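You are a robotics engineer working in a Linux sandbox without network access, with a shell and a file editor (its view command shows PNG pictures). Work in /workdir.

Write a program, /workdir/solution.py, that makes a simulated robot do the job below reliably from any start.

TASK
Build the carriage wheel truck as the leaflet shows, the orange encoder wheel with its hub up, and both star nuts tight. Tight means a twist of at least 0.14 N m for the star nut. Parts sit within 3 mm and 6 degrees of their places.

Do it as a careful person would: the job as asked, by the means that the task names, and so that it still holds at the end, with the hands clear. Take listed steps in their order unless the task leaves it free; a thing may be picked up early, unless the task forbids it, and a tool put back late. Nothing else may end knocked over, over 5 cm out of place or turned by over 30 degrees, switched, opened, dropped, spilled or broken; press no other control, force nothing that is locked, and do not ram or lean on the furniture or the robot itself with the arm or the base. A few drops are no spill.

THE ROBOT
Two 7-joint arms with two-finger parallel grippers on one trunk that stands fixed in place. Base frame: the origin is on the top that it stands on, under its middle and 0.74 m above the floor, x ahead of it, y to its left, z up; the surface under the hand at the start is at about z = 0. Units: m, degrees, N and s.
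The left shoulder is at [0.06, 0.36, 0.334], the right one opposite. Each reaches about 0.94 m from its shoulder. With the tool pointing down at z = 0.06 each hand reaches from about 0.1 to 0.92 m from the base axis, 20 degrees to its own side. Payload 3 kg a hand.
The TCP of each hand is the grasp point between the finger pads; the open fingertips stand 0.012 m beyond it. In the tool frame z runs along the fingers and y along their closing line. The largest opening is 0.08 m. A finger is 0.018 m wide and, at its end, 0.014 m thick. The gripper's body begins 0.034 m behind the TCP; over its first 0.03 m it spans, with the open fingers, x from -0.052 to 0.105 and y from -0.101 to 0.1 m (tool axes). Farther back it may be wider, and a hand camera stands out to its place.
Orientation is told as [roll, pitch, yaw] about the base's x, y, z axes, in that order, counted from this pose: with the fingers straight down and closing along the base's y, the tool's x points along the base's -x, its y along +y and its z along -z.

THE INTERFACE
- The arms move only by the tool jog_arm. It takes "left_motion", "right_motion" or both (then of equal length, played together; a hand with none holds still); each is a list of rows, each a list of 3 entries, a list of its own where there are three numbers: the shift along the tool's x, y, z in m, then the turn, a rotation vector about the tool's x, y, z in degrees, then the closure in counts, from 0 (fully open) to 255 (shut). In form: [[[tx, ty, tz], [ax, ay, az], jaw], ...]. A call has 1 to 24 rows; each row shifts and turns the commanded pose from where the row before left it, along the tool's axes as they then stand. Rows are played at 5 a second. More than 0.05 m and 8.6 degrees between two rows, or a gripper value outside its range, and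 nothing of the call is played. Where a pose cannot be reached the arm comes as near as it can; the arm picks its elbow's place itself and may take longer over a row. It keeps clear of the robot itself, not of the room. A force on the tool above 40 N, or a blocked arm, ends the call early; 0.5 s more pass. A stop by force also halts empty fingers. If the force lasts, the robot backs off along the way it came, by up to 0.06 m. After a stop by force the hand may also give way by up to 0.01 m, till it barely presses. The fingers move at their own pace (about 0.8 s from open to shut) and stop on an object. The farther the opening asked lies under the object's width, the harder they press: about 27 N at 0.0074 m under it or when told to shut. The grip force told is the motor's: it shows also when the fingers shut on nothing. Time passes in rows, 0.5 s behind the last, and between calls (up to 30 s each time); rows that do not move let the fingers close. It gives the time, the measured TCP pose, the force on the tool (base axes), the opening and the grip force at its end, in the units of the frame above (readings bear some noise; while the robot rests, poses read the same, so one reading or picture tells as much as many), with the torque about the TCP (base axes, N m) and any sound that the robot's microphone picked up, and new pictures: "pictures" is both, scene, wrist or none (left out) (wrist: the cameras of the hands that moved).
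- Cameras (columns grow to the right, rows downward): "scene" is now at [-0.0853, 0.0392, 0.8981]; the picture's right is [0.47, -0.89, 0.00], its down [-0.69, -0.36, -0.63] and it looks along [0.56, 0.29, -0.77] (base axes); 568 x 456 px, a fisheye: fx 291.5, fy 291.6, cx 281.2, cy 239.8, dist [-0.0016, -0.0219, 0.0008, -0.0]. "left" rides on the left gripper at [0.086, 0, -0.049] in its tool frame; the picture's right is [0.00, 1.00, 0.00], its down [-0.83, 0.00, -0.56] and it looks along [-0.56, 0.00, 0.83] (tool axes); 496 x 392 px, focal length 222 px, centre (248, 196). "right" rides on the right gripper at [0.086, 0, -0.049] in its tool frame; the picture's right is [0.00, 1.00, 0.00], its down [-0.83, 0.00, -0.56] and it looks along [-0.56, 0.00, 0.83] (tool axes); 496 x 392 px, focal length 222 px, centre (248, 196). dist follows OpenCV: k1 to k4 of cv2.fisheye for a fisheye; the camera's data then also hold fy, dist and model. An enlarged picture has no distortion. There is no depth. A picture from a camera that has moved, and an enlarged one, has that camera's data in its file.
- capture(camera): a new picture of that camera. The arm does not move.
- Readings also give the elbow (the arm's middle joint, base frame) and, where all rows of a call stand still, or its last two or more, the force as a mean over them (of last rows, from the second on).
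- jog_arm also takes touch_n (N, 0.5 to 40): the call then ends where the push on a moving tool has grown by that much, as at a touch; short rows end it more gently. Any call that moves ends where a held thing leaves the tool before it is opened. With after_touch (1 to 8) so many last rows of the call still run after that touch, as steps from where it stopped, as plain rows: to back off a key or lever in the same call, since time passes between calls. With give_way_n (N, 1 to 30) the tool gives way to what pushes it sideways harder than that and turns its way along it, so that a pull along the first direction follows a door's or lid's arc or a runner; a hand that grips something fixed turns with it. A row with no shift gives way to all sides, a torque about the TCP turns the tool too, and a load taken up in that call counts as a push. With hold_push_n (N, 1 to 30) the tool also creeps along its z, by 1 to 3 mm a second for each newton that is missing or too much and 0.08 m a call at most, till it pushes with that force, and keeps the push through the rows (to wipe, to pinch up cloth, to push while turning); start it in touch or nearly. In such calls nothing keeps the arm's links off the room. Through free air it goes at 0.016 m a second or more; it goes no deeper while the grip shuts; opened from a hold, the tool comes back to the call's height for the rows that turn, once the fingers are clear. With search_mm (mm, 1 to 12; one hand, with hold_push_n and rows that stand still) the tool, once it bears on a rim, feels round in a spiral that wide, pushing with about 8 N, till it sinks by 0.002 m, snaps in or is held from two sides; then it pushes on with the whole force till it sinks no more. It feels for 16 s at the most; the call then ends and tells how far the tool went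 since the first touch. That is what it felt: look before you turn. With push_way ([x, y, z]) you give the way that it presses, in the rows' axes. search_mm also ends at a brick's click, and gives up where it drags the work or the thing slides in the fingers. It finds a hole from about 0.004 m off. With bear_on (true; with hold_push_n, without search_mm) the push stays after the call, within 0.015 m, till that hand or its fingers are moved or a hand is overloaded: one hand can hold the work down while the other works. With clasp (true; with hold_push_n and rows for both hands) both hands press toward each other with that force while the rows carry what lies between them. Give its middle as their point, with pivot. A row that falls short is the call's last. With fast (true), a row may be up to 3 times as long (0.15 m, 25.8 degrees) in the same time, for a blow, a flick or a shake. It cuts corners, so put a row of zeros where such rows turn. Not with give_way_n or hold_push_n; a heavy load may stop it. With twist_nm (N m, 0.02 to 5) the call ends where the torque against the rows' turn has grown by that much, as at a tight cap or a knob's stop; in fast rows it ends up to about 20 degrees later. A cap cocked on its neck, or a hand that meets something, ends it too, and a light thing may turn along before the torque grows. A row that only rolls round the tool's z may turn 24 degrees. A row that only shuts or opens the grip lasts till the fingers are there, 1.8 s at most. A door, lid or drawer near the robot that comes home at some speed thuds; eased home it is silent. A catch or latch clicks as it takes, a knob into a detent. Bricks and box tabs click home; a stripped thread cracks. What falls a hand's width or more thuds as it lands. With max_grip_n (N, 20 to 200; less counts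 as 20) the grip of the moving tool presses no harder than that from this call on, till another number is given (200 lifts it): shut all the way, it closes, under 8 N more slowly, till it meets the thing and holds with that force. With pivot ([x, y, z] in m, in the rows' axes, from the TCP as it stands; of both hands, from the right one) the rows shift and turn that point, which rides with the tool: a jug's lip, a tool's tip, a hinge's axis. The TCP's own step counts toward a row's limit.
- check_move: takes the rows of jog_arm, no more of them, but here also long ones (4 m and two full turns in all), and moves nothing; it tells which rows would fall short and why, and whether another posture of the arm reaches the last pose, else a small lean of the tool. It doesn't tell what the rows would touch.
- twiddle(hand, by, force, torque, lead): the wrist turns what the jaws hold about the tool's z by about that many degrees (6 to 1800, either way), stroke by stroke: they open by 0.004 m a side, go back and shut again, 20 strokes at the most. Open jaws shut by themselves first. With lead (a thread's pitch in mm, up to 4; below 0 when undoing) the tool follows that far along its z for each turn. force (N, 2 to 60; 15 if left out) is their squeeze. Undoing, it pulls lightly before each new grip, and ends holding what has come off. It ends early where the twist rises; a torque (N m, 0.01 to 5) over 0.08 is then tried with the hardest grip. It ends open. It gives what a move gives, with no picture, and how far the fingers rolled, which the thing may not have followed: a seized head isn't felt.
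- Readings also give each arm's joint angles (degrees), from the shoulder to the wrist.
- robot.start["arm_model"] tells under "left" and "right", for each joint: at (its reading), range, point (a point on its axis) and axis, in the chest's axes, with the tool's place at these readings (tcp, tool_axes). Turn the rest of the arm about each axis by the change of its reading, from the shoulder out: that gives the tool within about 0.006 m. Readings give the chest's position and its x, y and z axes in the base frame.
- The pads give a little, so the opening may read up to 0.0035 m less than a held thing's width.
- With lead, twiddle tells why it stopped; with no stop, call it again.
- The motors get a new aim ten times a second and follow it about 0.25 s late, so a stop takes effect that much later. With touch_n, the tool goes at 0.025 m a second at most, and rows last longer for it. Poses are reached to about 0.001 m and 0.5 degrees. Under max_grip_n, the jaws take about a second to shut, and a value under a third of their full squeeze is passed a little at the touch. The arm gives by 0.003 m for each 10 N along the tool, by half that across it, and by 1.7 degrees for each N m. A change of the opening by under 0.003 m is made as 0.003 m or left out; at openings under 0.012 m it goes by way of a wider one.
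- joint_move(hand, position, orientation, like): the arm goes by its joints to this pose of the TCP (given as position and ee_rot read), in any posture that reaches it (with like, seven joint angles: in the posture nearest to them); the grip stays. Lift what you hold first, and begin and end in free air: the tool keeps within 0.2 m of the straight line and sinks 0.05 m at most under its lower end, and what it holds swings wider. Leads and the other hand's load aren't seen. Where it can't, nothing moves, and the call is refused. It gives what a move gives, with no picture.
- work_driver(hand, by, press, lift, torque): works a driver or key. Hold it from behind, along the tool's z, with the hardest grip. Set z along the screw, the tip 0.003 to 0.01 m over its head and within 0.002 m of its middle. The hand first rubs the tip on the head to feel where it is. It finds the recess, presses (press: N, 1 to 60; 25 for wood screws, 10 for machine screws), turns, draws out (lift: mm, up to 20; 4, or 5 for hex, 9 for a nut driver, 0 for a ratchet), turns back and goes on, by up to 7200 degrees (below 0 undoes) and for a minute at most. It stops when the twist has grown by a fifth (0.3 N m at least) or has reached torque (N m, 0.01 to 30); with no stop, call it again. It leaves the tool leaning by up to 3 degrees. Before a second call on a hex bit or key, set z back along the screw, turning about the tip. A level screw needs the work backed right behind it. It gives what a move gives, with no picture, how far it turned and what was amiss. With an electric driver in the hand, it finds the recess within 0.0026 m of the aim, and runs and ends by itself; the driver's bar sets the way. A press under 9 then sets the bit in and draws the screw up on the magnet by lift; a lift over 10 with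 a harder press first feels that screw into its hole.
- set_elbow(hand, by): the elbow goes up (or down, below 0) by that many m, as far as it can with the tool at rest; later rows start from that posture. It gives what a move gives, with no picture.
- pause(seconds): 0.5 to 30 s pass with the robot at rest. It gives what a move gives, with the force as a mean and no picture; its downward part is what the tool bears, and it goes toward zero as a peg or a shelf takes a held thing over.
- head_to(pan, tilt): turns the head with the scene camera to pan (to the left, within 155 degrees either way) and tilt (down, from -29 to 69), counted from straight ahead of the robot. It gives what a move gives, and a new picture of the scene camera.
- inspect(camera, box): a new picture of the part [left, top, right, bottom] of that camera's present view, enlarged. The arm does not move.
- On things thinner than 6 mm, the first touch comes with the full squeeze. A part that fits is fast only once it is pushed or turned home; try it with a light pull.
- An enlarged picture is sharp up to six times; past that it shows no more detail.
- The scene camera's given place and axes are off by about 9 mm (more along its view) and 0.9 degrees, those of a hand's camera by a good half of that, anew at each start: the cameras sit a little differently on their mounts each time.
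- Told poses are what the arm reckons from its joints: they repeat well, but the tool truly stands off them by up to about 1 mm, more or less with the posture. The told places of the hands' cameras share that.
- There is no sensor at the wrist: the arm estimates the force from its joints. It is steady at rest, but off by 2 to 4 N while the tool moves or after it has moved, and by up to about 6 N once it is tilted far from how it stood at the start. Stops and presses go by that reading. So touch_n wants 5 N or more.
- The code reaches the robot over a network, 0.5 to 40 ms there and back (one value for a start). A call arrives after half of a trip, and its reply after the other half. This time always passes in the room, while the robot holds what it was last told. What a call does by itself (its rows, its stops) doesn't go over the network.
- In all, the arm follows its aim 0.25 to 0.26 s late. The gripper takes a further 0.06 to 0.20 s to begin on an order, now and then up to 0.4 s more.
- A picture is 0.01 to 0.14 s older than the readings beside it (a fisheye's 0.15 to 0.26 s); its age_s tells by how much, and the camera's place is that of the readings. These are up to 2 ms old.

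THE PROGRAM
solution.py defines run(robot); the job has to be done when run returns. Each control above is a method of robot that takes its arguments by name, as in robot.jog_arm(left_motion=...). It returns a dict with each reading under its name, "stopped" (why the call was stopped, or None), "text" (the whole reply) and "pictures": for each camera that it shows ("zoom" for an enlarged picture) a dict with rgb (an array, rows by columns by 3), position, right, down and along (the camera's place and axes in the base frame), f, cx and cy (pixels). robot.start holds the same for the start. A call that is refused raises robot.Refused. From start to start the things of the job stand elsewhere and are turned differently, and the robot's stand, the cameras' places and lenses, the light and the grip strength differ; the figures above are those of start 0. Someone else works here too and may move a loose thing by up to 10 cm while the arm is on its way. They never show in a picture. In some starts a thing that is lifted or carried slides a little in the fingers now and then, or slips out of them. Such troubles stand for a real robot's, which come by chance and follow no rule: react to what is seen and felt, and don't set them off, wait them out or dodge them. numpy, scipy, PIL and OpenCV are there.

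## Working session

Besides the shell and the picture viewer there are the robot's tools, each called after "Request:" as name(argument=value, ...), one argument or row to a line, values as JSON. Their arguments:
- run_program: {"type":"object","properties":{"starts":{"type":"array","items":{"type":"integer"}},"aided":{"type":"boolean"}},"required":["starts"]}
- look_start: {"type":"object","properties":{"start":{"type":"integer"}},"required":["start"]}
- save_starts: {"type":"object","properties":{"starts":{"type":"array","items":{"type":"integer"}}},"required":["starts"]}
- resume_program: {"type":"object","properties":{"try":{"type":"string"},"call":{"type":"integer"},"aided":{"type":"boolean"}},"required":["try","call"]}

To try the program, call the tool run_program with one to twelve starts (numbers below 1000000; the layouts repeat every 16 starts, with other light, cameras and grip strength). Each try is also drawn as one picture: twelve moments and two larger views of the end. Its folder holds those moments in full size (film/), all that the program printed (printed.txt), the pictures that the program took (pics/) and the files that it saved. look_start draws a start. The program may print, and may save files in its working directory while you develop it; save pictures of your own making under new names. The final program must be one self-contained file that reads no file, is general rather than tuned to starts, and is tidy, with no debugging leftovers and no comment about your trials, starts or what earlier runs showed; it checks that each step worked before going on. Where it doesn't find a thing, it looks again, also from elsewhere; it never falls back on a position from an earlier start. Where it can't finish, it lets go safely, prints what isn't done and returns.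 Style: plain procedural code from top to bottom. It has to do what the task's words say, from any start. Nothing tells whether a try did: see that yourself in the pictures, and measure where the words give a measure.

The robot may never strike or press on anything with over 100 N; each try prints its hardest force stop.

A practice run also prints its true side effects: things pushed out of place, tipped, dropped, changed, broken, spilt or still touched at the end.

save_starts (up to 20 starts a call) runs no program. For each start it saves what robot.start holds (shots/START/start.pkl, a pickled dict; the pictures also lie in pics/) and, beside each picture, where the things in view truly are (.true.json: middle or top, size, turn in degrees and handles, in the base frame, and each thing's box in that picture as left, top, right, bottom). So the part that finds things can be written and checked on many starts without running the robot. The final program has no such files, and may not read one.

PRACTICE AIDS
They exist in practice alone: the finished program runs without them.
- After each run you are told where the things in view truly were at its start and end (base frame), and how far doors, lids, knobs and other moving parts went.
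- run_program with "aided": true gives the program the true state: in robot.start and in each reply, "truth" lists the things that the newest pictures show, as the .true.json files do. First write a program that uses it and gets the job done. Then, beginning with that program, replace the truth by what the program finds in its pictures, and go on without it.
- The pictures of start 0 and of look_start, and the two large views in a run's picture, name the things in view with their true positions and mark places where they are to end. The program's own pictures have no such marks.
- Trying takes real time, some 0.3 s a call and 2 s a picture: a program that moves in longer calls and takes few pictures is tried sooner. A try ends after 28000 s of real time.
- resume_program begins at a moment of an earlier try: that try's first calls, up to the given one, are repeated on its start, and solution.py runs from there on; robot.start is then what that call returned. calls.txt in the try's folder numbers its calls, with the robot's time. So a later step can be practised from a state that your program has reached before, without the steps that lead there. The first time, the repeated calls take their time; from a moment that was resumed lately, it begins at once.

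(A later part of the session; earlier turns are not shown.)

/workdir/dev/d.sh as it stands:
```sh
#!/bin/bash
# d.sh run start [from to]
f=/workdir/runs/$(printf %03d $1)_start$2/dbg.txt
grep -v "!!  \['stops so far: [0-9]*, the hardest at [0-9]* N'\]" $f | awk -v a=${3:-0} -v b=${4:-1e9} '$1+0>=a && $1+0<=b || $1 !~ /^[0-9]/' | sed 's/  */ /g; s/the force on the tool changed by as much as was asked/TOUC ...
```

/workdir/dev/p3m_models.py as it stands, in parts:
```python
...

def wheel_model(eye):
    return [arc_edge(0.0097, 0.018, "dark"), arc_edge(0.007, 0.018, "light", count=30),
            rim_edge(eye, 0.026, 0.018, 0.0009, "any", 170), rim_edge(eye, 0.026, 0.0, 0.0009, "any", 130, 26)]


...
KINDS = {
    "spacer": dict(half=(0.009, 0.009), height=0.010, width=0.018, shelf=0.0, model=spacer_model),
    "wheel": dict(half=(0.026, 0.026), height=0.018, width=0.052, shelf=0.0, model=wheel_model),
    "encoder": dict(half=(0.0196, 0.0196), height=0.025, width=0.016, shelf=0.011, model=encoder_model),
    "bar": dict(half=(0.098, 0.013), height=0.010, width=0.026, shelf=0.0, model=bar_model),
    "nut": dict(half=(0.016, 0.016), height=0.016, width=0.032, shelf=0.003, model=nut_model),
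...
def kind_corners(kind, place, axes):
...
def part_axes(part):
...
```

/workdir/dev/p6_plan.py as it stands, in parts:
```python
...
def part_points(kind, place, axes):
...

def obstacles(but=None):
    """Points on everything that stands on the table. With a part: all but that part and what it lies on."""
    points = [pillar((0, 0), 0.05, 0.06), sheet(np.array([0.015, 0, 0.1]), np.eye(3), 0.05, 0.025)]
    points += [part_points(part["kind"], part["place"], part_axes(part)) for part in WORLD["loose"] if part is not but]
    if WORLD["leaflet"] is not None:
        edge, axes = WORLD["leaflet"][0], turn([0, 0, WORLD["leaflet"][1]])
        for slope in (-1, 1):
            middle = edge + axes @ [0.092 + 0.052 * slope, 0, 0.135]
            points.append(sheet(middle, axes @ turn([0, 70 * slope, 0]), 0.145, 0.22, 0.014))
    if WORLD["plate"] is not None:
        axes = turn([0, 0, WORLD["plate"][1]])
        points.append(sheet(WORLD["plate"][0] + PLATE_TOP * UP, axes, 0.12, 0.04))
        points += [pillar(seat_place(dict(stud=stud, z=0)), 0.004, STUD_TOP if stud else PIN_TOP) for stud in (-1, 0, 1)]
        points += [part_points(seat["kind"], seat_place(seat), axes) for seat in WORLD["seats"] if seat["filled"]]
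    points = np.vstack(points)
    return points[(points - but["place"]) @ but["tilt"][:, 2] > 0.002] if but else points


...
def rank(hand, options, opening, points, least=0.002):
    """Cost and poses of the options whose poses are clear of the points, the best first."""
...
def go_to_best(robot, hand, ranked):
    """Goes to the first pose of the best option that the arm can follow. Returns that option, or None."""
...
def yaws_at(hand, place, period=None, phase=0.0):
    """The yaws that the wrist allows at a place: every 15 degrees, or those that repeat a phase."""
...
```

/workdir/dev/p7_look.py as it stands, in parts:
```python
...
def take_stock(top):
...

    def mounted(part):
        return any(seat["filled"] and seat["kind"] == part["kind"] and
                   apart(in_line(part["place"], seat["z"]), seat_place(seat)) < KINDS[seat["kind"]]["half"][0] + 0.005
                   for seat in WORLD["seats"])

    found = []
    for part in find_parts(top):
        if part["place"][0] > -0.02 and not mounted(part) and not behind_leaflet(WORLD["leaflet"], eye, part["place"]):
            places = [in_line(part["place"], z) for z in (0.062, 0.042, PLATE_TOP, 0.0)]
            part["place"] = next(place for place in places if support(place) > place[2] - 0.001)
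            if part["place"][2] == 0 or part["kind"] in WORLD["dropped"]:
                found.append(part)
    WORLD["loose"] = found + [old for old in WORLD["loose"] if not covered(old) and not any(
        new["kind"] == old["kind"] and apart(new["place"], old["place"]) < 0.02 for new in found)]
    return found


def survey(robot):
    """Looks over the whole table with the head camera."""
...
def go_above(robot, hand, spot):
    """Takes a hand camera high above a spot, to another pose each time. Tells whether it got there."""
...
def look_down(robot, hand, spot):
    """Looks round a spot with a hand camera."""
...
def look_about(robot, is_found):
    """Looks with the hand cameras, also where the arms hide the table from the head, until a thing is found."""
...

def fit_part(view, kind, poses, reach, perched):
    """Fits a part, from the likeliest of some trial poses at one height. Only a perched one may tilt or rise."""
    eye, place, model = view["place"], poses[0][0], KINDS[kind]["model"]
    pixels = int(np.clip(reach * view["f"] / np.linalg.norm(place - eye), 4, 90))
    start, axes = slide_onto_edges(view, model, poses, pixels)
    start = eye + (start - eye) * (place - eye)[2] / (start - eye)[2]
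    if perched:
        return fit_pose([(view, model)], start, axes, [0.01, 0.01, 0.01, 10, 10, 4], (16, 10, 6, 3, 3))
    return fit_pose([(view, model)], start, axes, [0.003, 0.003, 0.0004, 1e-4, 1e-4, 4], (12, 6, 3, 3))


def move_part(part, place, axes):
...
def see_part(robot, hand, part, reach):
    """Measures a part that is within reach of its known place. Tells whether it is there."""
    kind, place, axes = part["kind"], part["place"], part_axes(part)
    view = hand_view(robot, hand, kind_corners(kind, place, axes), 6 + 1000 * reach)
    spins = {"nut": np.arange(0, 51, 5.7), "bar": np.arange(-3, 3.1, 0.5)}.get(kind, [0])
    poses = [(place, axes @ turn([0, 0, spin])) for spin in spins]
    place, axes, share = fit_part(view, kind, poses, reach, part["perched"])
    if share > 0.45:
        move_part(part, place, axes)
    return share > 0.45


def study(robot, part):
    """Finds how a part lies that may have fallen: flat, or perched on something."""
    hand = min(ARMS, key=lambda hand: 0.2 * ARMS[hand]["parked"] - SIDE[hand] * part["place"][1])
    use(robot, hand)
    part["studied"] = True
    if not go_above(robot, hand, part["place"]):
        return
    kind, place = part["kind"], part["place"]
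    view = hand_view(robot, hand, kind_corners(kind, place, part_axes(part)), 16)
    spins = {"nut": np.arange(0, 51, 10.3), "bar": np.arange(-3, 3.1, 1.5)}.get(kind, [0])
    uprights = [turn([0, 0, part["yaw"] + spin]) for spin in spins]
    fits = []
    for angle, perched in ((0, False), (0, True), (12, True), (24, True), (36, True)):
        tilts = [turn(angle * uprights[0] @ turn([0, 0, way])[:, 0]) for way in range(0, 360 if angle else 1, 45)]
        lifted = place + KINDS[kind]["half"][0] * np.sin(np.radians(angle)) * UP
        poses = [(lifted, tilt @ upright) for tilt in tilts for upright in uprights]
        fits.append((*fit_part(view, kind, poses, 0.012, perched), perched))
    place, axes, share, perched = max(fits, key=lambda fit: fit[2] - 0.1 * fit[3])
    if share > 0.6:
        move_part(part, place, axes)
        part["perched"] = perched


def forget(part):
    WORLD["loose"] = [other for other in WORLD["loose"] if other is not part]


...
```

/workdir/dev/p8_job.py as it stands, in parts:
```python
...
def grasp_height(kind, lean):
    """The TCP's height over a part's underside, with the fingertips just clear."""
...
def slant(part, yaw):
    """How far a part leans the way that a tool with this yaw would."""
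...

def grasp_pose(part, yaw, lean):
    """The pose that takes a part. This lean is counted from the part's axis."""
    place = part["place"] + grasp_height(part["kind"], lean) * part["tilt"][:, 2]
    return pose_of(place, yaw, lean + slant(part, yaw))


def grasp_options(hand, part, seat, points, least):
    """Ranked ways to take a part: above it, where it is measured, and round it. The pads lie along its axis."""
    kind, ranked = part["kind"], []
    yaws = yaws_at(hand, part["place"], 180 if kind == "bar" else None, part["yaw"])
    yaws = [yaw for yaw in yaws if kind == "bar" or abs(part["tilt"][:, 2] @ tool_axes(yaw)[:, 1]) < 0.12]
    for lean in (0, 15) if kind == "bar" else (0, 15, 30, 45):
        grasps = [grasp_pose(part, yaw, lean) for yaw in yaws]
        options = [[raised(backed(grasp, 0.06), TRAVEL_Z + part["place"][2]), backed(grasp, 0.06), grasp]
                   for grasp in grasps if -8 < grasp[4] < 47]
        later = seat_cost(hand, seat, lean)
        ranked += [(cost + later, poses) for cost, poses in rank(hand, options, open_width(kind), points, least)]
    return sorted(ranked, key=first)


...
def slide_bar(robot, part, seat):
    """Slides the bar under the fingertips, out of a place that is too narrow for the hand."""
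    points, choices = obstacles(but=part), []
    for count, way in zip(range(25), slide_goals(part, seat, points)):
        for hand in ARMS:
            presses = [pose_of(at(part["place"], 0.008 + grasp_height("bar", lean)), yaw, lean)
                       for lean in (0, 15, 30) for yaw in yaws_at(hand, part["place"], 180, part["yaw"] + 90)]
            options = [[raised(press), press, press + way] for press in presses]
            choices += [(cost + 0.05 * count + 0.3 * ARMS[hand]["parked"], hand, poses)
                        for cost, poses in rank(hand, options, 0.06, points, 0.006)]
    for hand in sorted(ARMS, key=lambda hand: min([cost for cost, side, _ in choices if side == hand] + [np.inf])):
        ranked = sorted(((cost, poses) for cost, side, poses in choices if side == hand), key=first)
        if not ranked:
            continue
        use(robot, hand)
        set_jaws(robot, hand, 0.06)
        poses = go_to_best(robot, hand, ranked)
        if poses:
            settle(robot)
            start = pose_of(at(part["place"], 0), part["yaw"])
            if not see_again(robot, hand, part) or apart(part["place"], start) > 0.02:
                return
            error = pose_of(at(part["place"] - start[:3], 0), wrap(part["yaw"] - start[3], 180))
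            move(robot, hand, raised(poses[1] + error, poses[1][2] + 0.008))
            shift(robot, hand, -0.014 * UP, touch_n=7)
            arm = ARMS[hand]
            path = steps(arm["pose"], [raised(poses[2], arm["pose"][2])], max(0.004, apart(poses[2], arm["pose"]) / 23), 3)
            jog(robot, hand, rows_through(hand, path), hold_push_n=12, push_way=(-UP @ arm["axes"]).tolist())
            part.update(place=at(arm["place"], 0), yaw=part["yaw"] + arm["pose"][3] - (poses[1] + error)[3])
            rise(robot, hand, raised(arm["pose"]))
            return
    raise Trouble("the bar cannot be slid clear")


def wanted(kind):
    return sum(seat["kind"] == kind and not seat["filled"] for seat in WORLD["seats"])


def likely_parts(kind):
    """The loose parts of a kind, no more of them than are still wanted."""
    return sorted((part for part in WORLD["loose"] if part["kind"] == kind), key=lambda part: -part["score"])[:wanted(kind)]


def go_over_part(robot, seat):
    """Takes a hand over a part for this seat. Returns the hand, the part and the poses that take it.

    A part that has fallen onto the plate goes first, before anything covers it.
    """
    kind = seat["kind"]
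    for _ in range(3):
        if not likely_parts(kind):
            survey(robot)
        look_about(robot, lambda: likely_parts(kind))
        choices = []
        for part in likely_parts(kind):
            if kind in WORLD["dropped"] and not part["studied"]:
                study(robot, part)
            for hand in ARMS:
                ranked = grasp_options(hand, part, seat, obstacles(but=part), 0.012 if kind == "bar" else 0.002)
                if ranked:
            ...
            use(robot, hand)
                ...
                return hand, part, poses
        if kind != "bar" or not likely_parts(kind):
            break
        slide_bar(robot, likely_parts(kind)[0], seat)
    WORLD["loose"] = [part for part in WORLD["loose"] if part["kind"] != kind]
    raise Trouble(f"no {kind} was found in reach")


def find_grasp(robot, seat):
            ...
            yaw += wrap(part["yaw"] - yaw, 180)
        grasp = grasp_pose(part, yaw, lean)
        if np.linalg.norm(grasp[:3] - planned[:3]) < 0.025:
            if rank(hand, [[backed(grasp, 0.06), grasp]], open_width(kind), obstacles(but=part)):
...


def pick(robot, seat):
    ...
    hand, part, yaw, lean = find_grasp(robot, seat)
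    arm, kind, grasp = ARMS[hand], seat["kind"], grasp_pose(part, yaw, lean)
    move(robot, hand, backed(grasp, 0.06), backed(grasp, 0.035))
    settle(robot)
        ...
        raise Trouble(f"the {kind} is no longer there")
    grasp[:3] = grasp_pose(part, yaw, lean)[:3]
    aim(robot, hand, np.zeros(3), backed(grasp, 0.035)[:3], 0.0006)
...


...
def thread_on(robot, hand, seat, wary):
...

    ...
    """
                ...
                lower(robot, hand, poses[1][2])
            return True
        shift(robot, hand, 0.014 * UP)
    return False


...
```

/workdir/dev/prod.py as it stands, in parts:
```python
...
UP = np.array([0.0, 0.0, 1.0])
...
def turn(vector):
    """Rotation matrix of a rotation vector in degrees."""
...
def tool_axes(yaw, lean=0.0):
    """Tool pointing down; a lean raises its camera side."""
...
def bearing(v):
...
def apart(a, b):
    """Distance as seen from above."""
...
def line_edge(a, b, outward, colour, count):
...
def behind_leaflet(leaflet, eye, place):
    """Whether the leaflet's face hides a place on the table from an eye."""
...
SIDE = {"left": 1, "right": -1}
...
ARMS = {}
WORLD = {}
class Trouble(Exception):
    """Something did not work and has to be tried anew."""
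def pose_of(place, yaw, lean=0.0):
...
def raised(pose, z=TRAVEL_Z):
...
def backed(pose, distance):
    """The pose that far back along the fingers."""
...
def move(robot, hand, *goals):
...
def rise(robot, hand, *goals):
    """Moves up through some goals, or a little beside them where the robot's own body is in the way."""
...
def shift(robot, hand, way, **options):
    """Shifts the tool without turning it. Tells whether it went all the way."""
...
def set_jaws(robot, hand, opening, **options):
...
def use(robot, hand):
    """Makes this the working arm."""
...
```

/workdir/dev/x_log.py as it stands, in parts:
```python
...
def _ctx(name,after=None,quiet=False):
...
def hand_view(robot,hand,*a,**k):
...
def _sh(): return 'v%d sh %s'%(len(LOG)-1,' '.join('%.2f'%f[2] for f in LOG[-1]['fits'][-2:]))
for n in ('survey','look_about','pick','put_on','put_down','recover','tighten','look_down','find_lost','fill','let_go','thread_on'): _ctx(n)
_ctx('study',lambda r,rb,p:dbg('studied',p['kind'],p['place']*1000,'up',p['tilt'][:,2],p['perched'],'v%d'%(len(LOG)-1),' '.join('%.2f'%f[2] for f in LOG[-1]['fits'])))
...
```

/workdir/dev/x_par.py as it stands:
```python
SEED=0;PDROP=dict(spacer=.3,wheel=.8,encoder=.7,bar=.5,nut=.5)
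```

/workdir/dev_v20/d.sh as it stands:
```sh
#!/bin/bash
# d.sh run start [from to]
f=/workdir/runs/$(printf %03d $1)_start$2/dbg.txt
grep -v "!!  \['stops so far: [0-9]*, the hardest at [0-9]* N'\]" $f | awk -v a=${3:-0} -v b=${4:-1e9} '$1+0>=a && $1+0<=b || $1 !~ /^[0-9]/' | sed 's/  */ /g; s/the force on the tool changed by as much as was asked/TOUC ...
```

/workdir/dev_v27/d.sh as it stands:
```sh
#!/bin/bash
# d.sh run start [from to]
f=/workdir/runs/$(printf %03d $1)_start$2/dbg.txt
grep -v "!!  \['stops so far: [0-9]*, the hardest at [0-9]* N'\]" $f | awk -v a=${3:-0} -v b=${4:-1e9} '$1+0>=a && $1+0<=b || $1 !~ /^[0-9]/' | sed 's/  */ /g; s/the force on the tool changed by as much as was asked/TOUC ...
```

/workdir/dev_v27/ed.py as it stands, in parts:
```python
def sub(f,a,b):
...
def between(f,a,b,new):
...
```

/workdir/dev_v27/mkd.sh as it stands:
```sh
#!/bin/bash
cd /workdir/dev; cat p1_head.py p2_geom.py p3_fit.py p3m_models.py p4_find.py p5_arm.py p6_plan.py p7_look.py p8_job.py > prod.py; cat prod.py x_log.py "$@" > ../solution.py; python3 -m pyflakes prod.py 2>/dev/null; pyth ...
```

View /workdir/pics/m.png

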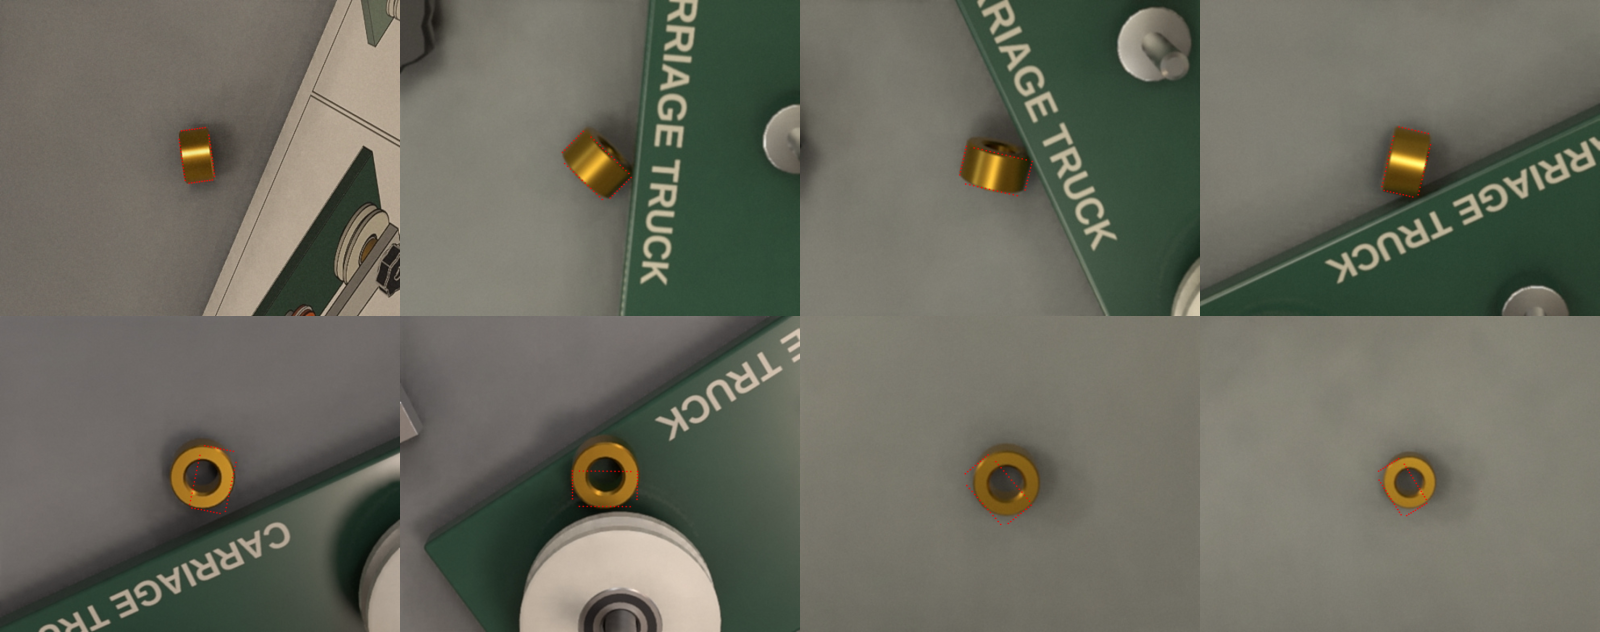

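```bash
cd /workdir/dev; cat > e31.py <<'EOF'
from ed import *
sub('p3m_models.py','''def wheel_model(eye):''','''def rolling_spacer_model(eye):
    """A spacer that stands on its rim with its axis along x, from above."""
    ends = [line_edge((x, -0.007, 0.013), (x, 0.007, 0.013), (x, 0, 0), "warm", 14) for x in (-0.005, 0.005)]
    return ends + [line_edge((-0.004, y, 0.009), (0.004, y, 0.009), (0, y, 0), "warm", 10) for y in (-0.009, 0.009)]


def wheel_model(eye):''')
sub('p7_look.py','''def fit_part(view, kind, poses, reach, perched):''','''def fit_part(view, model, poses, reach, perched):''')
sub('p7_look.py','''    eye, place, model = view["place"], poses[0][0], KINDS[kind]["model"]
''','''    eye, place = view["place"], poses[0][0]
''')
sub('p7_look.py','''fit_part(view, kind, poses, reach, part["perched"])''','''fit_part(view, KINDS[kind]["model"], poses, reach, part["perched"])''')
between('p7_look.py','def study(robot, part):','def forget(part):','''def fit_fallen(view, part):
    """Fits a part as lying flat and as perched on something. Tells whether either fits."""
    shape, place, fits = KINDS[part["kind"]], part["place"], []
    spins = {"nut": np.arange(0, 51, 10.3), "bar": np.arange(-3, 3.1, 1.5)}.get(part["kind"], [0])
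    for angle, perched in ((0, False), (0, True), (12, True), (24, True), (36, True)):
        tilts = [turn(angle * turn([0, 0, part["yaw"] + way])[:, 0]) for way in range(0, 360 if angle else 1, 45)]
        lifted = place + shape["half"][0] * np.sin(np.radians(angle)) * UP
        poses = [(lifted, tilt @ turn([0, 0, part["yaw"] + spin])) for tilt in tilts for spin in spins]
        fit = fit_part(view, shape["model"], poses, 0.012, perched)
        if not perched or fit[0][2] > place[2] + 0.002:
            fits.append((*fit, perched))
    place, axes, share, perched = max(fits, key=lambda fit: fit[2] - 0.1 * fit[3])
    if share > 0.6:
        move_part(part, place, axes)
        part["perched"] = perched
    return share > 0.6


''')
sub('p7_look.py','''        if part["place"][0] > -0.02 and not mounted(part) and not behind_leaflet(WORLD["leaflet"], eye, part["place"]):
''','''        on_table = part["place"][0] > -0.02 and apart(part["place"], (0, 0)) > 0.055
        if on_table and not mounted(part) and not behind_leaflet(WORLD["leaflet"], eye, part["place"]):
''')
# likely parts as obstacles
between('p8_job.py','def wanted(kind):','def go_over_part(','''def topple(robot, hand, part, place, axis):
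    """Lays a spacer flat that stands on its rim, by a push of the shut fingertips near its top."""
    forget(part)
    points, ranked = obstacles(), []
    for way in (axis, -axis):
        crowded = np.hypot(*(points - place - 0.014 * way)[points[:, 2] > place[2] + 0.002, :2].T).min() < 0.011
        starts = [pose_of(place - 0.022 * way + (0.0138 + grasp_height("spacer", lean)) * UP, yaw, lean)
                  for lean in (0, 15, 30) for yaw in yaws_at(hand, place, 90, bearing(way))]
        options = [[raised(start), start, start + pose_of(0.025 * way, 0)] for start in starts]
        ranked += [(cost + 10 * crowded, poses) for cost, poses in rank(hand, options, 0.0, points, 0.001)]
    set_jaws(robot, hand, 0.0)
    poses = go_to_best(robot, hand, sorted(ranked, key=first))
    if poses:
        move(robot, hand, raised(poses[1], poses[1][2] + 0.012))
        for goal in poses[1:]:
            shift(robot, hand, goal[:3] - ARMS[hand]["place"], touch_n=9)
        rise(robot, hand, raised(poses[2]))
    look_down(robot, hand, place)


def study(robot, part):
    """Finds how a part lies that may have fallen. A spacer on its rim is laid flat."""
    hand = min(ARMS, key=lambda hand: 0.2 * ARMS[hand]["parked"] - SIDE[hand] * part["place"][1])
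    use(robot, hand)
    part["studied"] = True
    if go_above(robot, hand, part["place"]):
        view = hand_view(robot, hand, kind_corners(part["kind"], part["place"], part_axes(part)), 16)
        if not fit_fallen(view, part) and part["kind"] == "spacer":
            poses = [(part["place"], turn([0, 0, yaw])) for yaw in range(0, 180, 10)]
            place, axes, share = fit_part(view, rolling_spacer_model, poses, 0.012, False)
            if share > 0.45:
                topple(robot, hand, part, place, axes[:, 0])


def find_kind(robot, kind):
    """The loose parts of a kind, which are looked for if none is known, and studied if one has been dropped."""
    if not likely_parts(kind):
        survey(robot)
    look_about(robot, lambda: likely_parts(kind))
    for _ in range(6):
        doubtful = [part for part in likely_parts(kind) if kind in WORLD["dropped"] and not part["studied"]]
        if doubtful:
            study(robot, doubtful[0])
    return likely_parts(kind)


''')
sub('p6_plan.py','''def obstacles(but=None):''','''def wanted(kind):
    return sum(seat["kind"] == kind and not seat["filled"] for seat in WORLD["seats"])


def likely_parts(kind):
    """The loose parts of a kind, no more of them than are still wanted."""
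    parts = [part for part in WORLD["loose"] if part["kind"] == kind]
    return sorted(parts, key=lambda part: -part["score"])[:wanted(kind)]


def obstacles(but=None):''')
sub('p6_plan.py','''    points += [part_points(part["kind"], part["place"], part_axes(part)) for part in WORLD["loose"] if part is not but]
''','''    points += [part_points(part["kind"], part["place"], part_axes(part)) for part in WORLD["loose"] if part is not but
               and (part["score"] > 1.5 or any(part is likely for likely in likely_parts(part["kind"])))]
''')
between('p8_job.py','''        if not likely_parts(kind):
            survey(robot)
        look_about(robot, lambda: likely_parts(kind))
        choices = []''','''            for hand in ARMS:
                ranked = grasp_options''','''        choices = []
        for part in find_kind(robot, kind):
''')
sub('p8_job.py','''        if kind != "bar" or not likely_parts(kind):
            break
        slide_bar(robot, likely_parts(kind)[0], seat)
''','''        if kind != "bar" or not likely_parts(kind) or not slide_bar(robot, likely_parts(kind)[0], seat):
            break
''')
sub('p8_job.py','''out of a place that is too narrow for the hand."""''','''out of a place that is too narrow for the hand. Tells whether it tried."""''')
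sub('p8_job.py','''apart(part["place"], start) > 0.02:
                return
''','''apart(part["place"], start) > 0.02:
                return True
''')
sub('p8_job.py','''            return
    raise Trouble("the bar cannot be slid clear")''','''            return True
    return False''')
# off-centre grasp
between('p8_job.py','def grasp_pose(part, yaw, lean):','    for lean in (0, 15) if kind','''def aside(part):
    """A small step away from whatever a round part nearly touches, so that the fingers get past that."""
    ways = (part["place"] - obstacles(but=part)) * [1, 1, 0]
    way = ways[np.linalg.norm(ways, axis=1) < KINDS[part["kind"]]["half"][1] + 0.007].sum(0)
    return 0.004 * way / max(np.linalg.norm(way), 1e-9) * (part["kind"] != "bar")


def grasp_pose(part, yaw, lean, offset):
    """The pose that takes a part. This lean is counted from the part's axis."""
    place = part["place"] + grasp_height(part["kind"], lean) * part["tilt"][:, 2]
    across = turn([0, 0, yaw])[:, 0]
    return pose_of(place + across * (offset @ across), yaw, lean + slant(part, yaw))


def grasp_options(hand, part, seat, points, least):
    """Ranked ways to take a part: above it, where it is measured, and round it. The pads lie along its axis."""
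    kind, place, offset, ranked = part["kind"], part["place"], aside(part), []
    if kind == "bar":
        yaws = yaws_at(hand, place, 180, part["yaw"])
    else:
        yaws = [yaw for yaw in (*yaws_at(hand, place), *yaws_at(hand, place, 180, bearing(offset)))
                if abs(part["tilt"][:, 2] @ tool_axes(yaw)[:, 1]) < 0.12]
''')
sub('p8_job.py','''grasps = [grasp_pose(part, yaw, lean) for yaw in yaws]''','''grasps = [grasp_pose(part, yaw, lean, offset) for yaw in yaws]''')
sub('p8_job.py','''TRAVEL_Z + part["place"][2]), backed(grasp, 0.06), grasp]''','''TRAVEL_Z + place[2]), backed(grasp, 0.06), grasp]''')
sub('p8_job.py','''        grasp = grasp_pose(part, yaw, lean)
''','''        grasp = grasp_pose(part, yaw, lean, aside(part))
''')
sub('p8_job.py','''    arm, kind, grasp = ARMS[hand], seat["kind"], grasp_pose(part, yaw, lean)
''','''    arm, kind, offset = ARMS[hand], seat["kind"], aside(part)
    grasp = grasp_pose(part, yaw, lean, offset)
''')
sub('p8_job.py','''grasp_pose(part, yaw, lean)[:3]''','''grasp_pose(part, yaw, lean, offset)[:3]''')
sub('x_log.py',"'let_go','thread_on'): _ctx(n)","'let_go','thread_on','topple'): _ctx(n)")
EOF
python3 e31.py; echo 'SEED=0;PDROP=dict(spacer=.7,wheel=.3,encoder=.3,bar=.7,nut=.3)' > x_par.py; ./mkd.sh x_par.py x_drop2.py
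```

```text
1669 prod.py
```

Request:
run_program(
  starts=[42,36,39,40,45,38],
  aided=true,
)

```text
start 42: the program ran to its end; ended at 1309 s after 1197 calls; force stops 0; side effects: none; picture: runs/030_start42/film.png
truly, at the start (base frame, m): truck plate middle [0.341, 0.097, 0.038], turned -7.0 degrees; grooved wheel middle [0.416, 0.275, 0.009], turned -35.0 degrees; grooved wheel middle [0.224, -0.278, 0.009], turned -158.0 degrees; encoder wheel middle [0.106, 0.077, 0.013], turned -75.0 degrees; keeper bar middle [0.423, -0.078, 0.005], turned 75.0 degrees; star nut middle [0.346, 0.347, 0.008], turned -166.0 degrees; star nut middle [0.532, -0.121, 0.008], turned -126.0 degrees; leaflet middle [0.66, 0.209, 0.133], turned -92.0 degrees
truly, at the end (base frame, m): truck plate middle [0.341, 0.097, 0.038], turned -7.0 degrees; brass spacer middle [0.261, 0.106, 0.047], turned -69.0 degrees; brass spacer middle [0.421, 0.088, 0.047], turned 1.0 degrees; grooved wheel middle [0.421, 0.088, 0.033], turned -29.0 degrees; grooved wheel middle [0.261, 0.106, 0.033], turned -130.0 degrees; encoder wheel middle [0.341, 0.097, 0.039], turned -95.0 degrees; keeper bar middle [0.345, 0.06, 0.033], turned 139.0 degrees; star nut middle [0.346, 0.347, 0.008], turned -166.0 degrees; star nut middle [0.532, -0.121, 0.008], turned -126.0 degrees
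49 DROP spacer at plate(-42,40) -> None
49 Trouble: the spacer has slipped out of the fingers.
159 DROP spacer at plate(8,42) -> ([4, 109, 7], 'tilt', 90)
159 Trouble: the spacer has slipped out of the fingers.
364 DROP spacer at plate(75,-45) -> ([107, -217, 4], 'tilt', 0)
364 Trouble: the spacer has slipped out of the fingers.
394 Trouble: the arm fell short.
459 Trouble: the arm fell short.
558 DROP spacer at plate(80,-43) -> ([65, -71, 7], 'tilt', 90)
558 Trouble: the spacer has slipped out of the fingers.
677 DROP bar at plate(-6,36) -> ([-8, 37, 32], 'tilt', 24)
677 Trouble: the bar has slipped out of the fingers.
688 Trouble: no bar was found in reach.
767 Trouble: no bar was found in reach.
842 Trouble: no bar was found in reach.
918 Trouble: no bar was found in reach.
997 Trouble: no bar was found in reach.
1080 Trouble: no bar was found in reach.
1161 Trouble: no bar was found in reach.
1246 Trouble: no bar was found in reach.
1300 Trouble: no bar was found in reach.
1309 Not done: bar, nut, nut.
real 963 cpu 178 pics 233 checks 221 calls 1197 elbow 0.41

start 36: the program ran to its end; ended at 630 s after 610 calls; force stops 0; side effects: none; picture: runs/030_start36/film.png
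truly, at the start (base frame, m): truck plate middle [0.294, 0.107, 0.038], turned -92.0 degrees; grooved wheel middle [0.428, 0.263, 0.009], turned -57.0 degrees; grooved wheel middle [0.233, -0.112, 0.009], turned -14.0 degrees; encoder wheel middle [0.021, -0.228, 0.013], turned -81.0 degrees; keeper bar middle [0.342, -0.217, 0.005], turned -99.0 degrees; star nut middle [0.086, 0.138, 0.008], turned -134.0 degrees; star nut middle [0.139, -0.042, 0.008], turned -69.0 degrees; leaflet middle [0.555, -0.04, 0.133], turned -94.0 degrees
truly, at the end (base frame, m): truck plate middle [0.295, 0.107, 0.038], turned -92.0 degrees; brass spacer middle [0.292, 0.028, 0.047], turned 67.0 degrees; grooved wheel middle [0.291, 0.027, 0.033], turned 146.0 degrees; brass spacer middle [0.46, 0.144, 0.005], turned 132.0 degrees; grooved wheel middle [0.298, 0.187, 0.033], turned -78.0 degrees; encoder wheel middle [0.021, -0.228, 0.013], turned -81.0 degrees; keeper bar middle [0.342, -0.217, 0.005], turned -99.0 degrees; star nut middle [0.086, 0.138, 0.008], turned -134.0 degrees; star nut middle [0.139, -0.042, 0.008], turned -69.0 degrees
127 Trouble: the wheel is no longer there.
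154 Trouble: a move was stopped.
216 DROP wheel at plate(-94,42) -> ([-83, 54, 17], 'tilt', 22)
216 Trouble: the wheel has slipped out of the fingers.
423 DROP spacer at plate(95,-38) -> ([44, -165, 4], 'tilt', 180)
423 Trouble: the spacer has slipped out of the fingers.
449 Trouble: no spacer was found in reach.
468 Trouble: no spacer was found in reach.
488 Trouble: no spacer was found in reach.
510 Trouble: no spacer was found in reach.
531 Trouble: no spacer was found in reach.
552 Trouble: no spacer was found in reach.
575 Trouble: no spacer was found in reach.
599 Trouble: no spacer was found in reach.
621 Trouble: no spacer was found in reach.
630 Not done: spacer, encoder, bar, nut, nut.
real 552 cpu 92 pics 104 checks 78 calls 610 elbow 0.44

start 39: the program ran to its end; ended at 1436 s after 1210 calls; force stops 0; side effects: none; picture: runs/030_start39/film.png
truly, at the start (base frame, m): truck plate middle [0.267, 0.057, 0.038], turned -88.0 degrees; grooved wheel middle [0.405, 0.44, 0.009], turned 46.0 degrees; grooved wheel middle [0.169, -0.041, 0.009], turned -80.0 degrees; encoder wheel middle [0.305, -0.339, 0.013], turned 39.0 degrees; keeper bar middle [0.374, 0.037, 0.005], turned 73.0 degrees; star nut middle [0.406, 0.19, 0.008], turned -80.0 degrees; star nut middle [0.445, -0.21, 0.008], turned 177.0 degrees; leaflet middle [0.568, 0.163, 0.133], turned -95.0 degrees
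truly, at the end (base frame, m): truck plate middle [0.267, 0.057, 0.038], turned -88.0 degrees; brass spacer middle [0.457, 0.077, 0.009], turned -139.0 degrees; grooved wheel middle [0.27, -0.023, 0.033], turned -27.0 degrees; brass spacer middle [0.27, -0.024, 0.047], turned -69.0 degrees; grooved wheel middle [0.264, 0.137, 0.033], turned -25.0 degrees; encoder wheel middle [0.305, -0.339, 0.013], turned 39.0 degrees; keeper bar middle [0.39, -0.056, 0.005], turned 74.0 degrees; star nut middle [0.406, 0.19, 0.008], turned -80.0 degrees; star nut middle [0.445, -0.21, 0.008], turned 177.0 degrees
50 DROP spacer at plate(13,-46) -> ([23, -187, 7], 'tilt', 90)
50 Trouble: the spacer has slipped out of the fingers.
297 DROP spacer at plate(33,-46) -> ([41, -178, 5], 'tilt', 0)
297 Trouble: the spacer has slipped out of the fingers.
500 DROP spacer at plate(-55,-40) -> ([-103, -55, 4], 'tilt', 0)
500 Trouble: the spacer has slipped out of the fingers.
528 Trouble: no spacer was found in reach.
547 Trouble: no spacer was found in reach.
728 Trouble: no spacer was found in reach.
798 Trouble: no spacer was found in reach.
873 Trouble: no spacer was found in reach.
951 Trouble: no spacer was found in reach.
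1031 Trouble: no spacer was found in reach.
1111 Trouble: no spacer was found in reach.
1180 Trouble: no spacer was found in reach.
1268 Trouble: no spacer was found in reach.
1347 Trouble: no spacer was found in reach.
1429 Trouble: no spacer was found in reach.
1436 Not done: spacer, encoder, bar, nut, nut.
real 1090 cpu 235 pics 248 checks 207 calls 1210 elbow 0.42

start 40: the program ran to its end; ended at 1622 s after 2035 calls; force stops 0; side effects: none; picture: runs/030_start40/film.png
truly, at the start (base frame, m): truck plate middle [0.3, 0.101, 0.038], turned -90.0 degrees; grooved wheel middle [0.412, 0.187, 0.009], turned 69.0 degrees; grooved wheel middle [0.352, -0.199, 0.009], turned 165.0 degrees; encoder wheel middle [0.424, -0.01, 0.013], turned 16.0 degrees; keeper bar middle [0.088, 0.129, 0.005], turned -95.0 degrees; star nut middle [0.191, 0.119, 0.008], turned 143.0 degrees; star nut middle [0.229, -0.074, 0.008], turned -64.0 degrees; leaflet middle [0.624, 0.08, 0.133], turned -84.0 degrees
truly, at the end (base frame, m): truck plate middle [0.3, 0.101, 0.038], turned -90.0 degrees; brass spacer middle [0.3, 0.021, 0.047], turned -40.0 degrees; grooved wheel middle [0.3, 0.18, 0.033], turned 4.0 degrees; brass spacer middle [0.012, 0.056, 0.008], turned -75.0 degrees; grooved wheel middle [0.3, 0.021, 0.033], turned -157.0 degrees; encoder wheel middle [0.424, -0.01, 0.013], turned 16.0 degrees; keeper bar middle [0.088, 0.129, 0.005], turned -95.0 degrees; star nut middle [0.191, 0.119, 0.008], turned 143.0 degrees; star nut middle [0.229, -0.074, 0.008], turned -64.0 degrees
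86 DROP spacer at plate(-63,45) -> ([-43, 287, 8], 'tilt', 90)
86 Trouble: the spacer has slipped out of the fingers.
215 Trouble: a move was stopped.
357 Trouble: row 1 steps farther than a row can; nothing moved.
395 Trouble: row 1 steps farther than a row can; nothing moved.
585 Trouble: no spacer was found in reach.
654 Trouble: row 1 steps farther than a row can; nothing moved.
654 Trouble: no spacer was found in reach.
783 Trouble: no spacer was found in reach.
922 Trouble: no spacer was found in reach.
1057 Trouble: no spacer was found in reach.
1143 Trouble: no spacer was found in reach.
1386 Trouble: no spacer was found in reach.
1478 Trouble: no spacer was found in reach.
1608 Trouble: no spacer was found in reach.
1622 Not done: spacer, encoder, bar, nut, nut.
real 1359 cpu 250 pics 303 checks 918 calls 2032 elbow 0.35

start 45: the program ran to its end; ended at 1021 s after 1059 calls; force stops 0; side effects: none; picture: runs/030_start45/film.png
truly, at the start (base frame, m): truck plate middle [0.27, -0.023, 0.038], turned -88.0 degrees; brass spacer middle [0.441, 0.19, 0.005], turned -42.0 degrees; grooved wheel middle [0.387, 0.122, 0.009], turned -180.0 degrees; brass spacer middle [0.428, -0.195, 0.005], turned -180.0 degrees; grooved wheel middle [0.154, 0.019, 0.009], turned -131.0 degrees; encoder wheel middle [0.398, -0.259, 0.013], turned -172.0 degrees; keeper bar middle [0.412, -0.064, 0.005], turned -77.0 degrees; star nut middle [0.307, 0.352, 0.008], turned 7.0 degrees; star nut middle [0.357, -0.42, 0.008], turned 146.0 degrees; leaflet middle [0.64, -0.038, 0.133], turned -90.0 degrees
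truly, at the end (base frame, m): truck plate middle [0.27, -0.023, 0.038], turned -88.0 degrees; grooved wheel middle [0.268, 0.057, 0.033], turned 108.0 degrees; brass spacer middle [0.267, 0.056, 0.047], turned 161.0 degrees; grooved wheel middle [0.273, -0.102, 0.033], turned -91.0 degrees; keeper bar middle [0.269, -0.024, 0.057], turned -88.0 degrees; star nut middle [0.267, 0.057, 0.078], turned -41.0 degrees; star nut middle [0.272, -0.103, 0.078], turned 179.0 degrees
105 DROP spacer at plate(-44,37) -> ([-43, 38, 18], 'tilt', 0)
105 Trouble: the spacer has slipped out of the fingers.
331 DROP wheel at plate(-97,58) -> ([-100, 87, 9], 'tilt', 0)
331 Trouble: the wheel has slipped out of the fingers.
474 Trouble: the spacer has slipped out of the fingers.
555 Trouble: no spacer was found in reach.
605 DROP spacer at plate(85,-45) -> ([133, -192, 4], 'tilt', 0)
605 Trouble: the spacer has slipped out of the fingers.
643 Trouble: the spacer has slipped out of the fingers.
787 DROP bar at plate(-13,-49) -> None
787 Trouble: the bar has slipped out of the fingers.
1020 The truck is built and both star nuts are tight.
real 832 cpu 94 pics 211 checks 115 calls 1059 elbow 0.39

start 38: the program ran to its end; ended at 1070 s after 1052 calls; force stops 0; side effects: none; picture: runs/030_start38/film.png
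truly, at the start (base frame, m): truck plate middle [0.3, -0.072, 0.038], turned -90.0 degrees; brass spacer middle [0.449, -0.157, 0.005], turned -98.0 degrees; grooved wheel middle [0.288, 0.133, 0.009], turned -64.0 degrees; brass spacer middle [0.491, -0.171, 0.005], turned -114.0 degrees; brass spacer middle [0.399, -0.106, 0.005], turned 53.0 degrees; grooved wheel middle [0.188, -0.126, 0.009], turned -113.0 degrees; encoder wheel middle [0.29, -0.32, 0.013], turned -85.0 degrees; keeper bar middle [0.463, 0.165, 0.005], turned 101.0 degrees; star nut middle [0.204, 0.198, 0.008], turned 128.0 degrees; star nut middle [0.324, -0.399, 0.008], turned 58.0 degrees; leaflet middle [0.649, -0.022, 0.133], turned -85.0 degrees
truly, at the end (base frame, m): truck plate middle [0.3, -0.072, 0.038], turned -90.0 degrees; grooved wheel middle [0.3, -0.152, 0.033], turned 21.0 degrees; grooved wheel middle [0.299, 0.008, 0.033], turned -167.0 degrees; keeper bar middle [0.3, -0.073, 0.057], turned -90.0 degrees; star nut middle [0.3, 0.008, 0.07], turned 169.0 degrees; star nut middle [0.3, -0.152, 0.078], turned 140.0 degrees; eyelet bar middle [0.42, 0.85, 0.014], turned -96.0 degrees
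48 DROP spacer at plate(48,40) -> ([52, 78, 8], 'tilt', 90)
48 Trouble: the spacer has slipped out of the fingers.
285 DROP wheel at plate(57,58) -> ([55, 84, 15], 'tilt', 15)
285 Trouble: the wheel has slipped out of the fingers.
446 DROP spacer at plate(-51,-47) -> None
446 Trouble: the spacer has slipped out of the fingers.
524 DROP spacer at plate(-32,-40) -> ([155, -218, 5], 'tilt', 0)
524 Trouble: the spacer has slipped out of the fingers.
680 Trouble: the bar has slipped out of the fingers.
724 Trouble: the bar has slipped out of the fingers.
858 DROP nut at plate(-80,-47) -> ([-80, 0, 78], 'tilt', 0)
858 Trouble: the nut has slipped out of the fingers.
920 Trouble: the nut is no longer there.
990 Trouble: the nut is no longer there.
1070 The truck is built and both star nuts are tight.
real 864 cpu 123 pics 208 checks 140 calls 1052 elbow 0.43
```

```bash
cd /workdir/dev; cp prod.py ../solution.py; W=190 ./d.sh 30 42 385 398 | head -12; echo; W=190 ./d.sh 30 42 455 462 | head -8; echo; W=190 ./d.sh 30 36 146 158 | head -14; echo; W=190 ./d.sh 30 40 205 218 | head; echo; W=190 ./d.sh 30 40 340 360 | head -14; echo; grep -h -A12 topple ../runs/030_start{38,42,39,40}/dbg.txt | grep -E "topple|studied|!!" | cut -c1-170 | head -40
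```

```text
 385.5 #420 goto left [262.2 322.8 300.0 y-10.4 l15.0] of 61 checks 55 elbows [[-16, 36, 58], [-3, -38, 65]]
 386.5 #422 studied spacer [260.77 325.44 -0.17] up [ 0. -0. 1.] False v82 0.86 1.00 1.00 0.88 0.99
 386.5 #422 study ('spacer', '')
 388.2 #424 goto left [317.2 447.8 220.0 y-11.2 l15.0] of 71 checks 56 elbows [[-4, 35, 64], [-3, -38, 65]]
 389.2 #426 topple left ('spacer', '')
 393.0 #429 goto left [314.2 445.7 27.8 y-19.5 l0.0] of 15 checks 57 elbows [[0, 46, 64], [-3, -38, 65]]
 394.0 #430 !! ["left hand out of reach, approached as far as the arm can: row 2 (row 2: the arm would meet the robot's body; short by 0.008 m and 0.0 degrees)"] [('[323.1 469.2 74.5 y-19.7 
 394.0 #430 >>> Trouble: the arm fell short.
 394.0 #430 recover
 395.9 #433 fill ('spacer', -1)
 395.9 #433 pick ('spacer', -1)
 395.9 #433 look_about

 458.0 #498 goto left [314.3 445.3 27.7 y71.2 l0.0] of 15 checks 70 elbows [[0, 46, 64], [-3, -38, 65]]
 459.0 #499 !! ["left hand out of reach, approached as far as the arm can: row 2 (row 2: the arm would meet the robot's body; short by 0.01 m and 0.0 degrees)"] [('[323.4 468.9 76.6 y71.0 l0
 459.0 #499 >>> Trouble: the arm fell short.
 459.0 #499 recover
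 461.1 #502 fill ('spacer', 1)
 461.1 #502 pick ('spacer', 1)
 461.1 #502 survey

 150.5 #166 held True [ 0.44 0.01 13.77] lean -0.6 skew -0.00 w 0.0514 v33 sh 0.85
 152.3 #169 put_on left ('wheel', -1)
 152.3 #169 thread_on left ('wheel', -1)
 153.6 #171 !! ['heard: thud', 'row 3 (left hand): the held thing left the tool; the commanded pose is now the measured one'] [('[444.2 236.6 120.2 y-48.6 l-0.2]', 0.041, [-2.0, 1.8, -1.3])]
 153.6 #171 >>> Trouble: a move was stopped.
 153.6 #171 recover
 156.0 #173 fill ('wheel', -1)
 156.0 #173 find_lost ('wheel', -1)
 156.0 #173 look_down left
 157.3 #175 goto left [444.2 236.6 220.0 y-47.8 l15.0] of 84 checks 19 elbows [[8, 31, 66], [-4, -39, 64]]

 206.4 #245 part True wheel [411.15 185.95 -0.07] 0.0 v44 sh 0.86
 208.2 #247 aim [-0.45 -0.35 0.17]
 212.9 #251 held True [-0.13 -0.03 13.77] lean -1.0 skew -0.01 w 0.0512 v45 sh 0.91
 214.9 #254 !! ['heard: thud', 'row 2 (left hand): the held thing left the tool; the commanded pose is now the measured one'] [('[410.9 185.4 120.0 y-25.1 l0.3]', 0.0275, [-0.2, -0.8, 0.0])]
 214.9 #254 >>> Trouble: a move was stopped.
 214.9 #254 recover
 217.2 #256 fill ('wheel', -1)
 217.2 #256 find_lost ('wheel', -1)
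 217.2 #256 look_down left

 345.8 #405 goto left [11.0 57.7 300.0 y-279.2 l15.0] of 80 checks 83 elbows [[0, 58, 57], [-2, -38, 65]]
 346.8 #407 topple left ('spacer', '')
 348.8 #408 goto left None of 0 checks 83 elbows [[0, 58, 57], [-2, -38, 65]]
 348.8 #408 look_down left
 350.3 #410 goto left [10.9 54.7 300.0 y-249.1 l30.0] of 80 checks 84 elbows [[-18, 59, 36], [-2, -38, 65]]
 351.4 #413 stock 76 nut(225,-73)2.6 nut(186,117)2.3 spa(228,354)3.3 spa(12,57)1.7 bar(85,127)4.1
 351.4 #413 studied spacer [11. 57.66 0. ] up [0. 0. 1.] False v76 
 351.4 #413 study ('spacer', '')
 357.3 #453 !! ["left hand out of reach, approached as far as the arm can: row 16 (row 16: the arm would meet the robot's body; short by 0.005 m and 3.0 degrees)"] [('[113.8 196.7 300.6 y-13
 357.3 #453 >>> Trouble: row 1 steps farther than a row can; nothing moved.
 357.3 #453 recover
 358.3 #454 fill ('spacer', -1)
 358.3 #454 pick ('spacer', -1)
 358.3 #454 look_about

  87.2 #84       topple right ('spacer', '')
 100.4 #97     studied spacer [224.  -18.4   0. ] up [0. 0. 1.] False v18 
 113.6 #105     studied spacer [280.31 230.36  -0.08] up [ 0. -0.  1.] False v19 0.88 0.94 0.90 0.91 0.53
 125.5 #113     studied spacer [ 450.01 -156.53   -0.18] up [0. 0. 1.] False v20 0.86 0.88 0.88 0.74 0.51
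 180.6 #191       topple left ('spacer', '')
 191.8 #204     studied spacer [325.9 -10.9   0. ] up [0. 0. 1.] False v39 
 196.6 #208     studied spacer [182.19 199.19  -0.12] up [-0. -0.  1.] False v40 1.00 1.00 1.00 1.00 1.00
 200.2 #212     studied spacer [331.71   1.7   -0.08] up [-0. -0.  1.] False v41 0.78 1.00 1.00 1.00 1.00
 389.2 #426       topple left ('spacer', '')
 394.0 #430         !!  ["left hand out of reach, approached as far as the arm can: row 2 (row 2: the arm would meet the robot's body; short by 0.008 m and 0.0 degrees)"]
 454.4 #495       topple left ('spacer', '')
 459.0 #499         !!  ["left hand out of reach, approached as far as the arm can: row 2 (row 2: the arm would meet the robot's body; short by 0.01 m and 0.0 degrees)"] 
 482.7 #520       topple left ('spacer', '')
 493.4 #526         !!  ['stopped in row 7 (left hand): the force on the tool changed by as much as was asked'] [('[316.0 447.0 30.4 y69.2 l14.8]', 0.0, [0.3, 0.1, 2.7])]
 496.9 #533     studied spacer [311. 444.   0.] up [0. 0. 1.] False v98 
 502.7 #537       topple left ('spacer', '')
 521.0 #551     studied spacer [315.48 447.33   0.  ] up [0. 0. 1.] False v101 
 529.5 #556     studied spacer [309.67 430.32  -0.12] up [-0. -0.  1.] False v102 0.94 1.00 1.00 1.00 1.00
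 566.0 #619       topple left ('spacer', '')
 577.4 #632     studied spacer [285.4 177.2   0. ] up [0. 0. 1.] False v112 
 583.2 #636     studied spacer [268.09 173.91  -0.08] up [ 0. -0.  1.] False v113 0.82 0.87 0.87 0.82 0.62
  58.5 #57       topple left ('spacer', '')
  62.8 #63     studied spacer [451.9  85.7   0. ] up [0. 0. 1.] False v12 
  72.3 #70     studied spacer [ 28.31 -86.23  -0.17] up [-0.  0.  1.] False v13 0.77 0.85 0.85 0.83 0.52
  77.4 #74     studied spacer [ 86.68 119.51  -0.18] up [-0. -0.  1.] False v14 0.82 0.87 0.87 0.85 0.56
  81.7 #78       topple left ('spacer', '')
  87.4 #84     studied spacer [452.72  85.08   0.  ] up [0. 0. 1.] False v17 
  92.1 #88     studied spacer [324.58 243.35  -0.17] up [ 0. -0.  1.] False v18 0.82 0.82 0.82 0.77 0.50
  96.3 #92       topple left ('spacer', '')
 103.6 #98     studied spacer [451.72  85.33   0.  ] up [0. 0. 1.] False v21 
 158.6 #181       topple left ('spacer', '')
 168.6 #188     studied spacer [452.53  84.65   0.  ] up [0. 0. 1.] False v35 
 175.6 #192       topple left ('spacer', '')
 182.1 #198     studied spacer [451.62  84.86   0.  ] up [0. 0. 1.] False v38 
 188.5 #202       topple left ('spacer', '')
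 193.3 #208     studied spacer [452.46  85.29   0.  ] up [0. 0. 1.] False v41 
 198.9 #212       topple left ('spacer', '')
 205.1 #218     studied spacer [452.72  85.58   0.  ] up [0. 0. 1.] False v44 
 213.6 #223       topple left ('spacer', '')
 222.9 #230     studied spacer [452.35  85.29   0.  ] up [0. 0. 1.] False v47 
```

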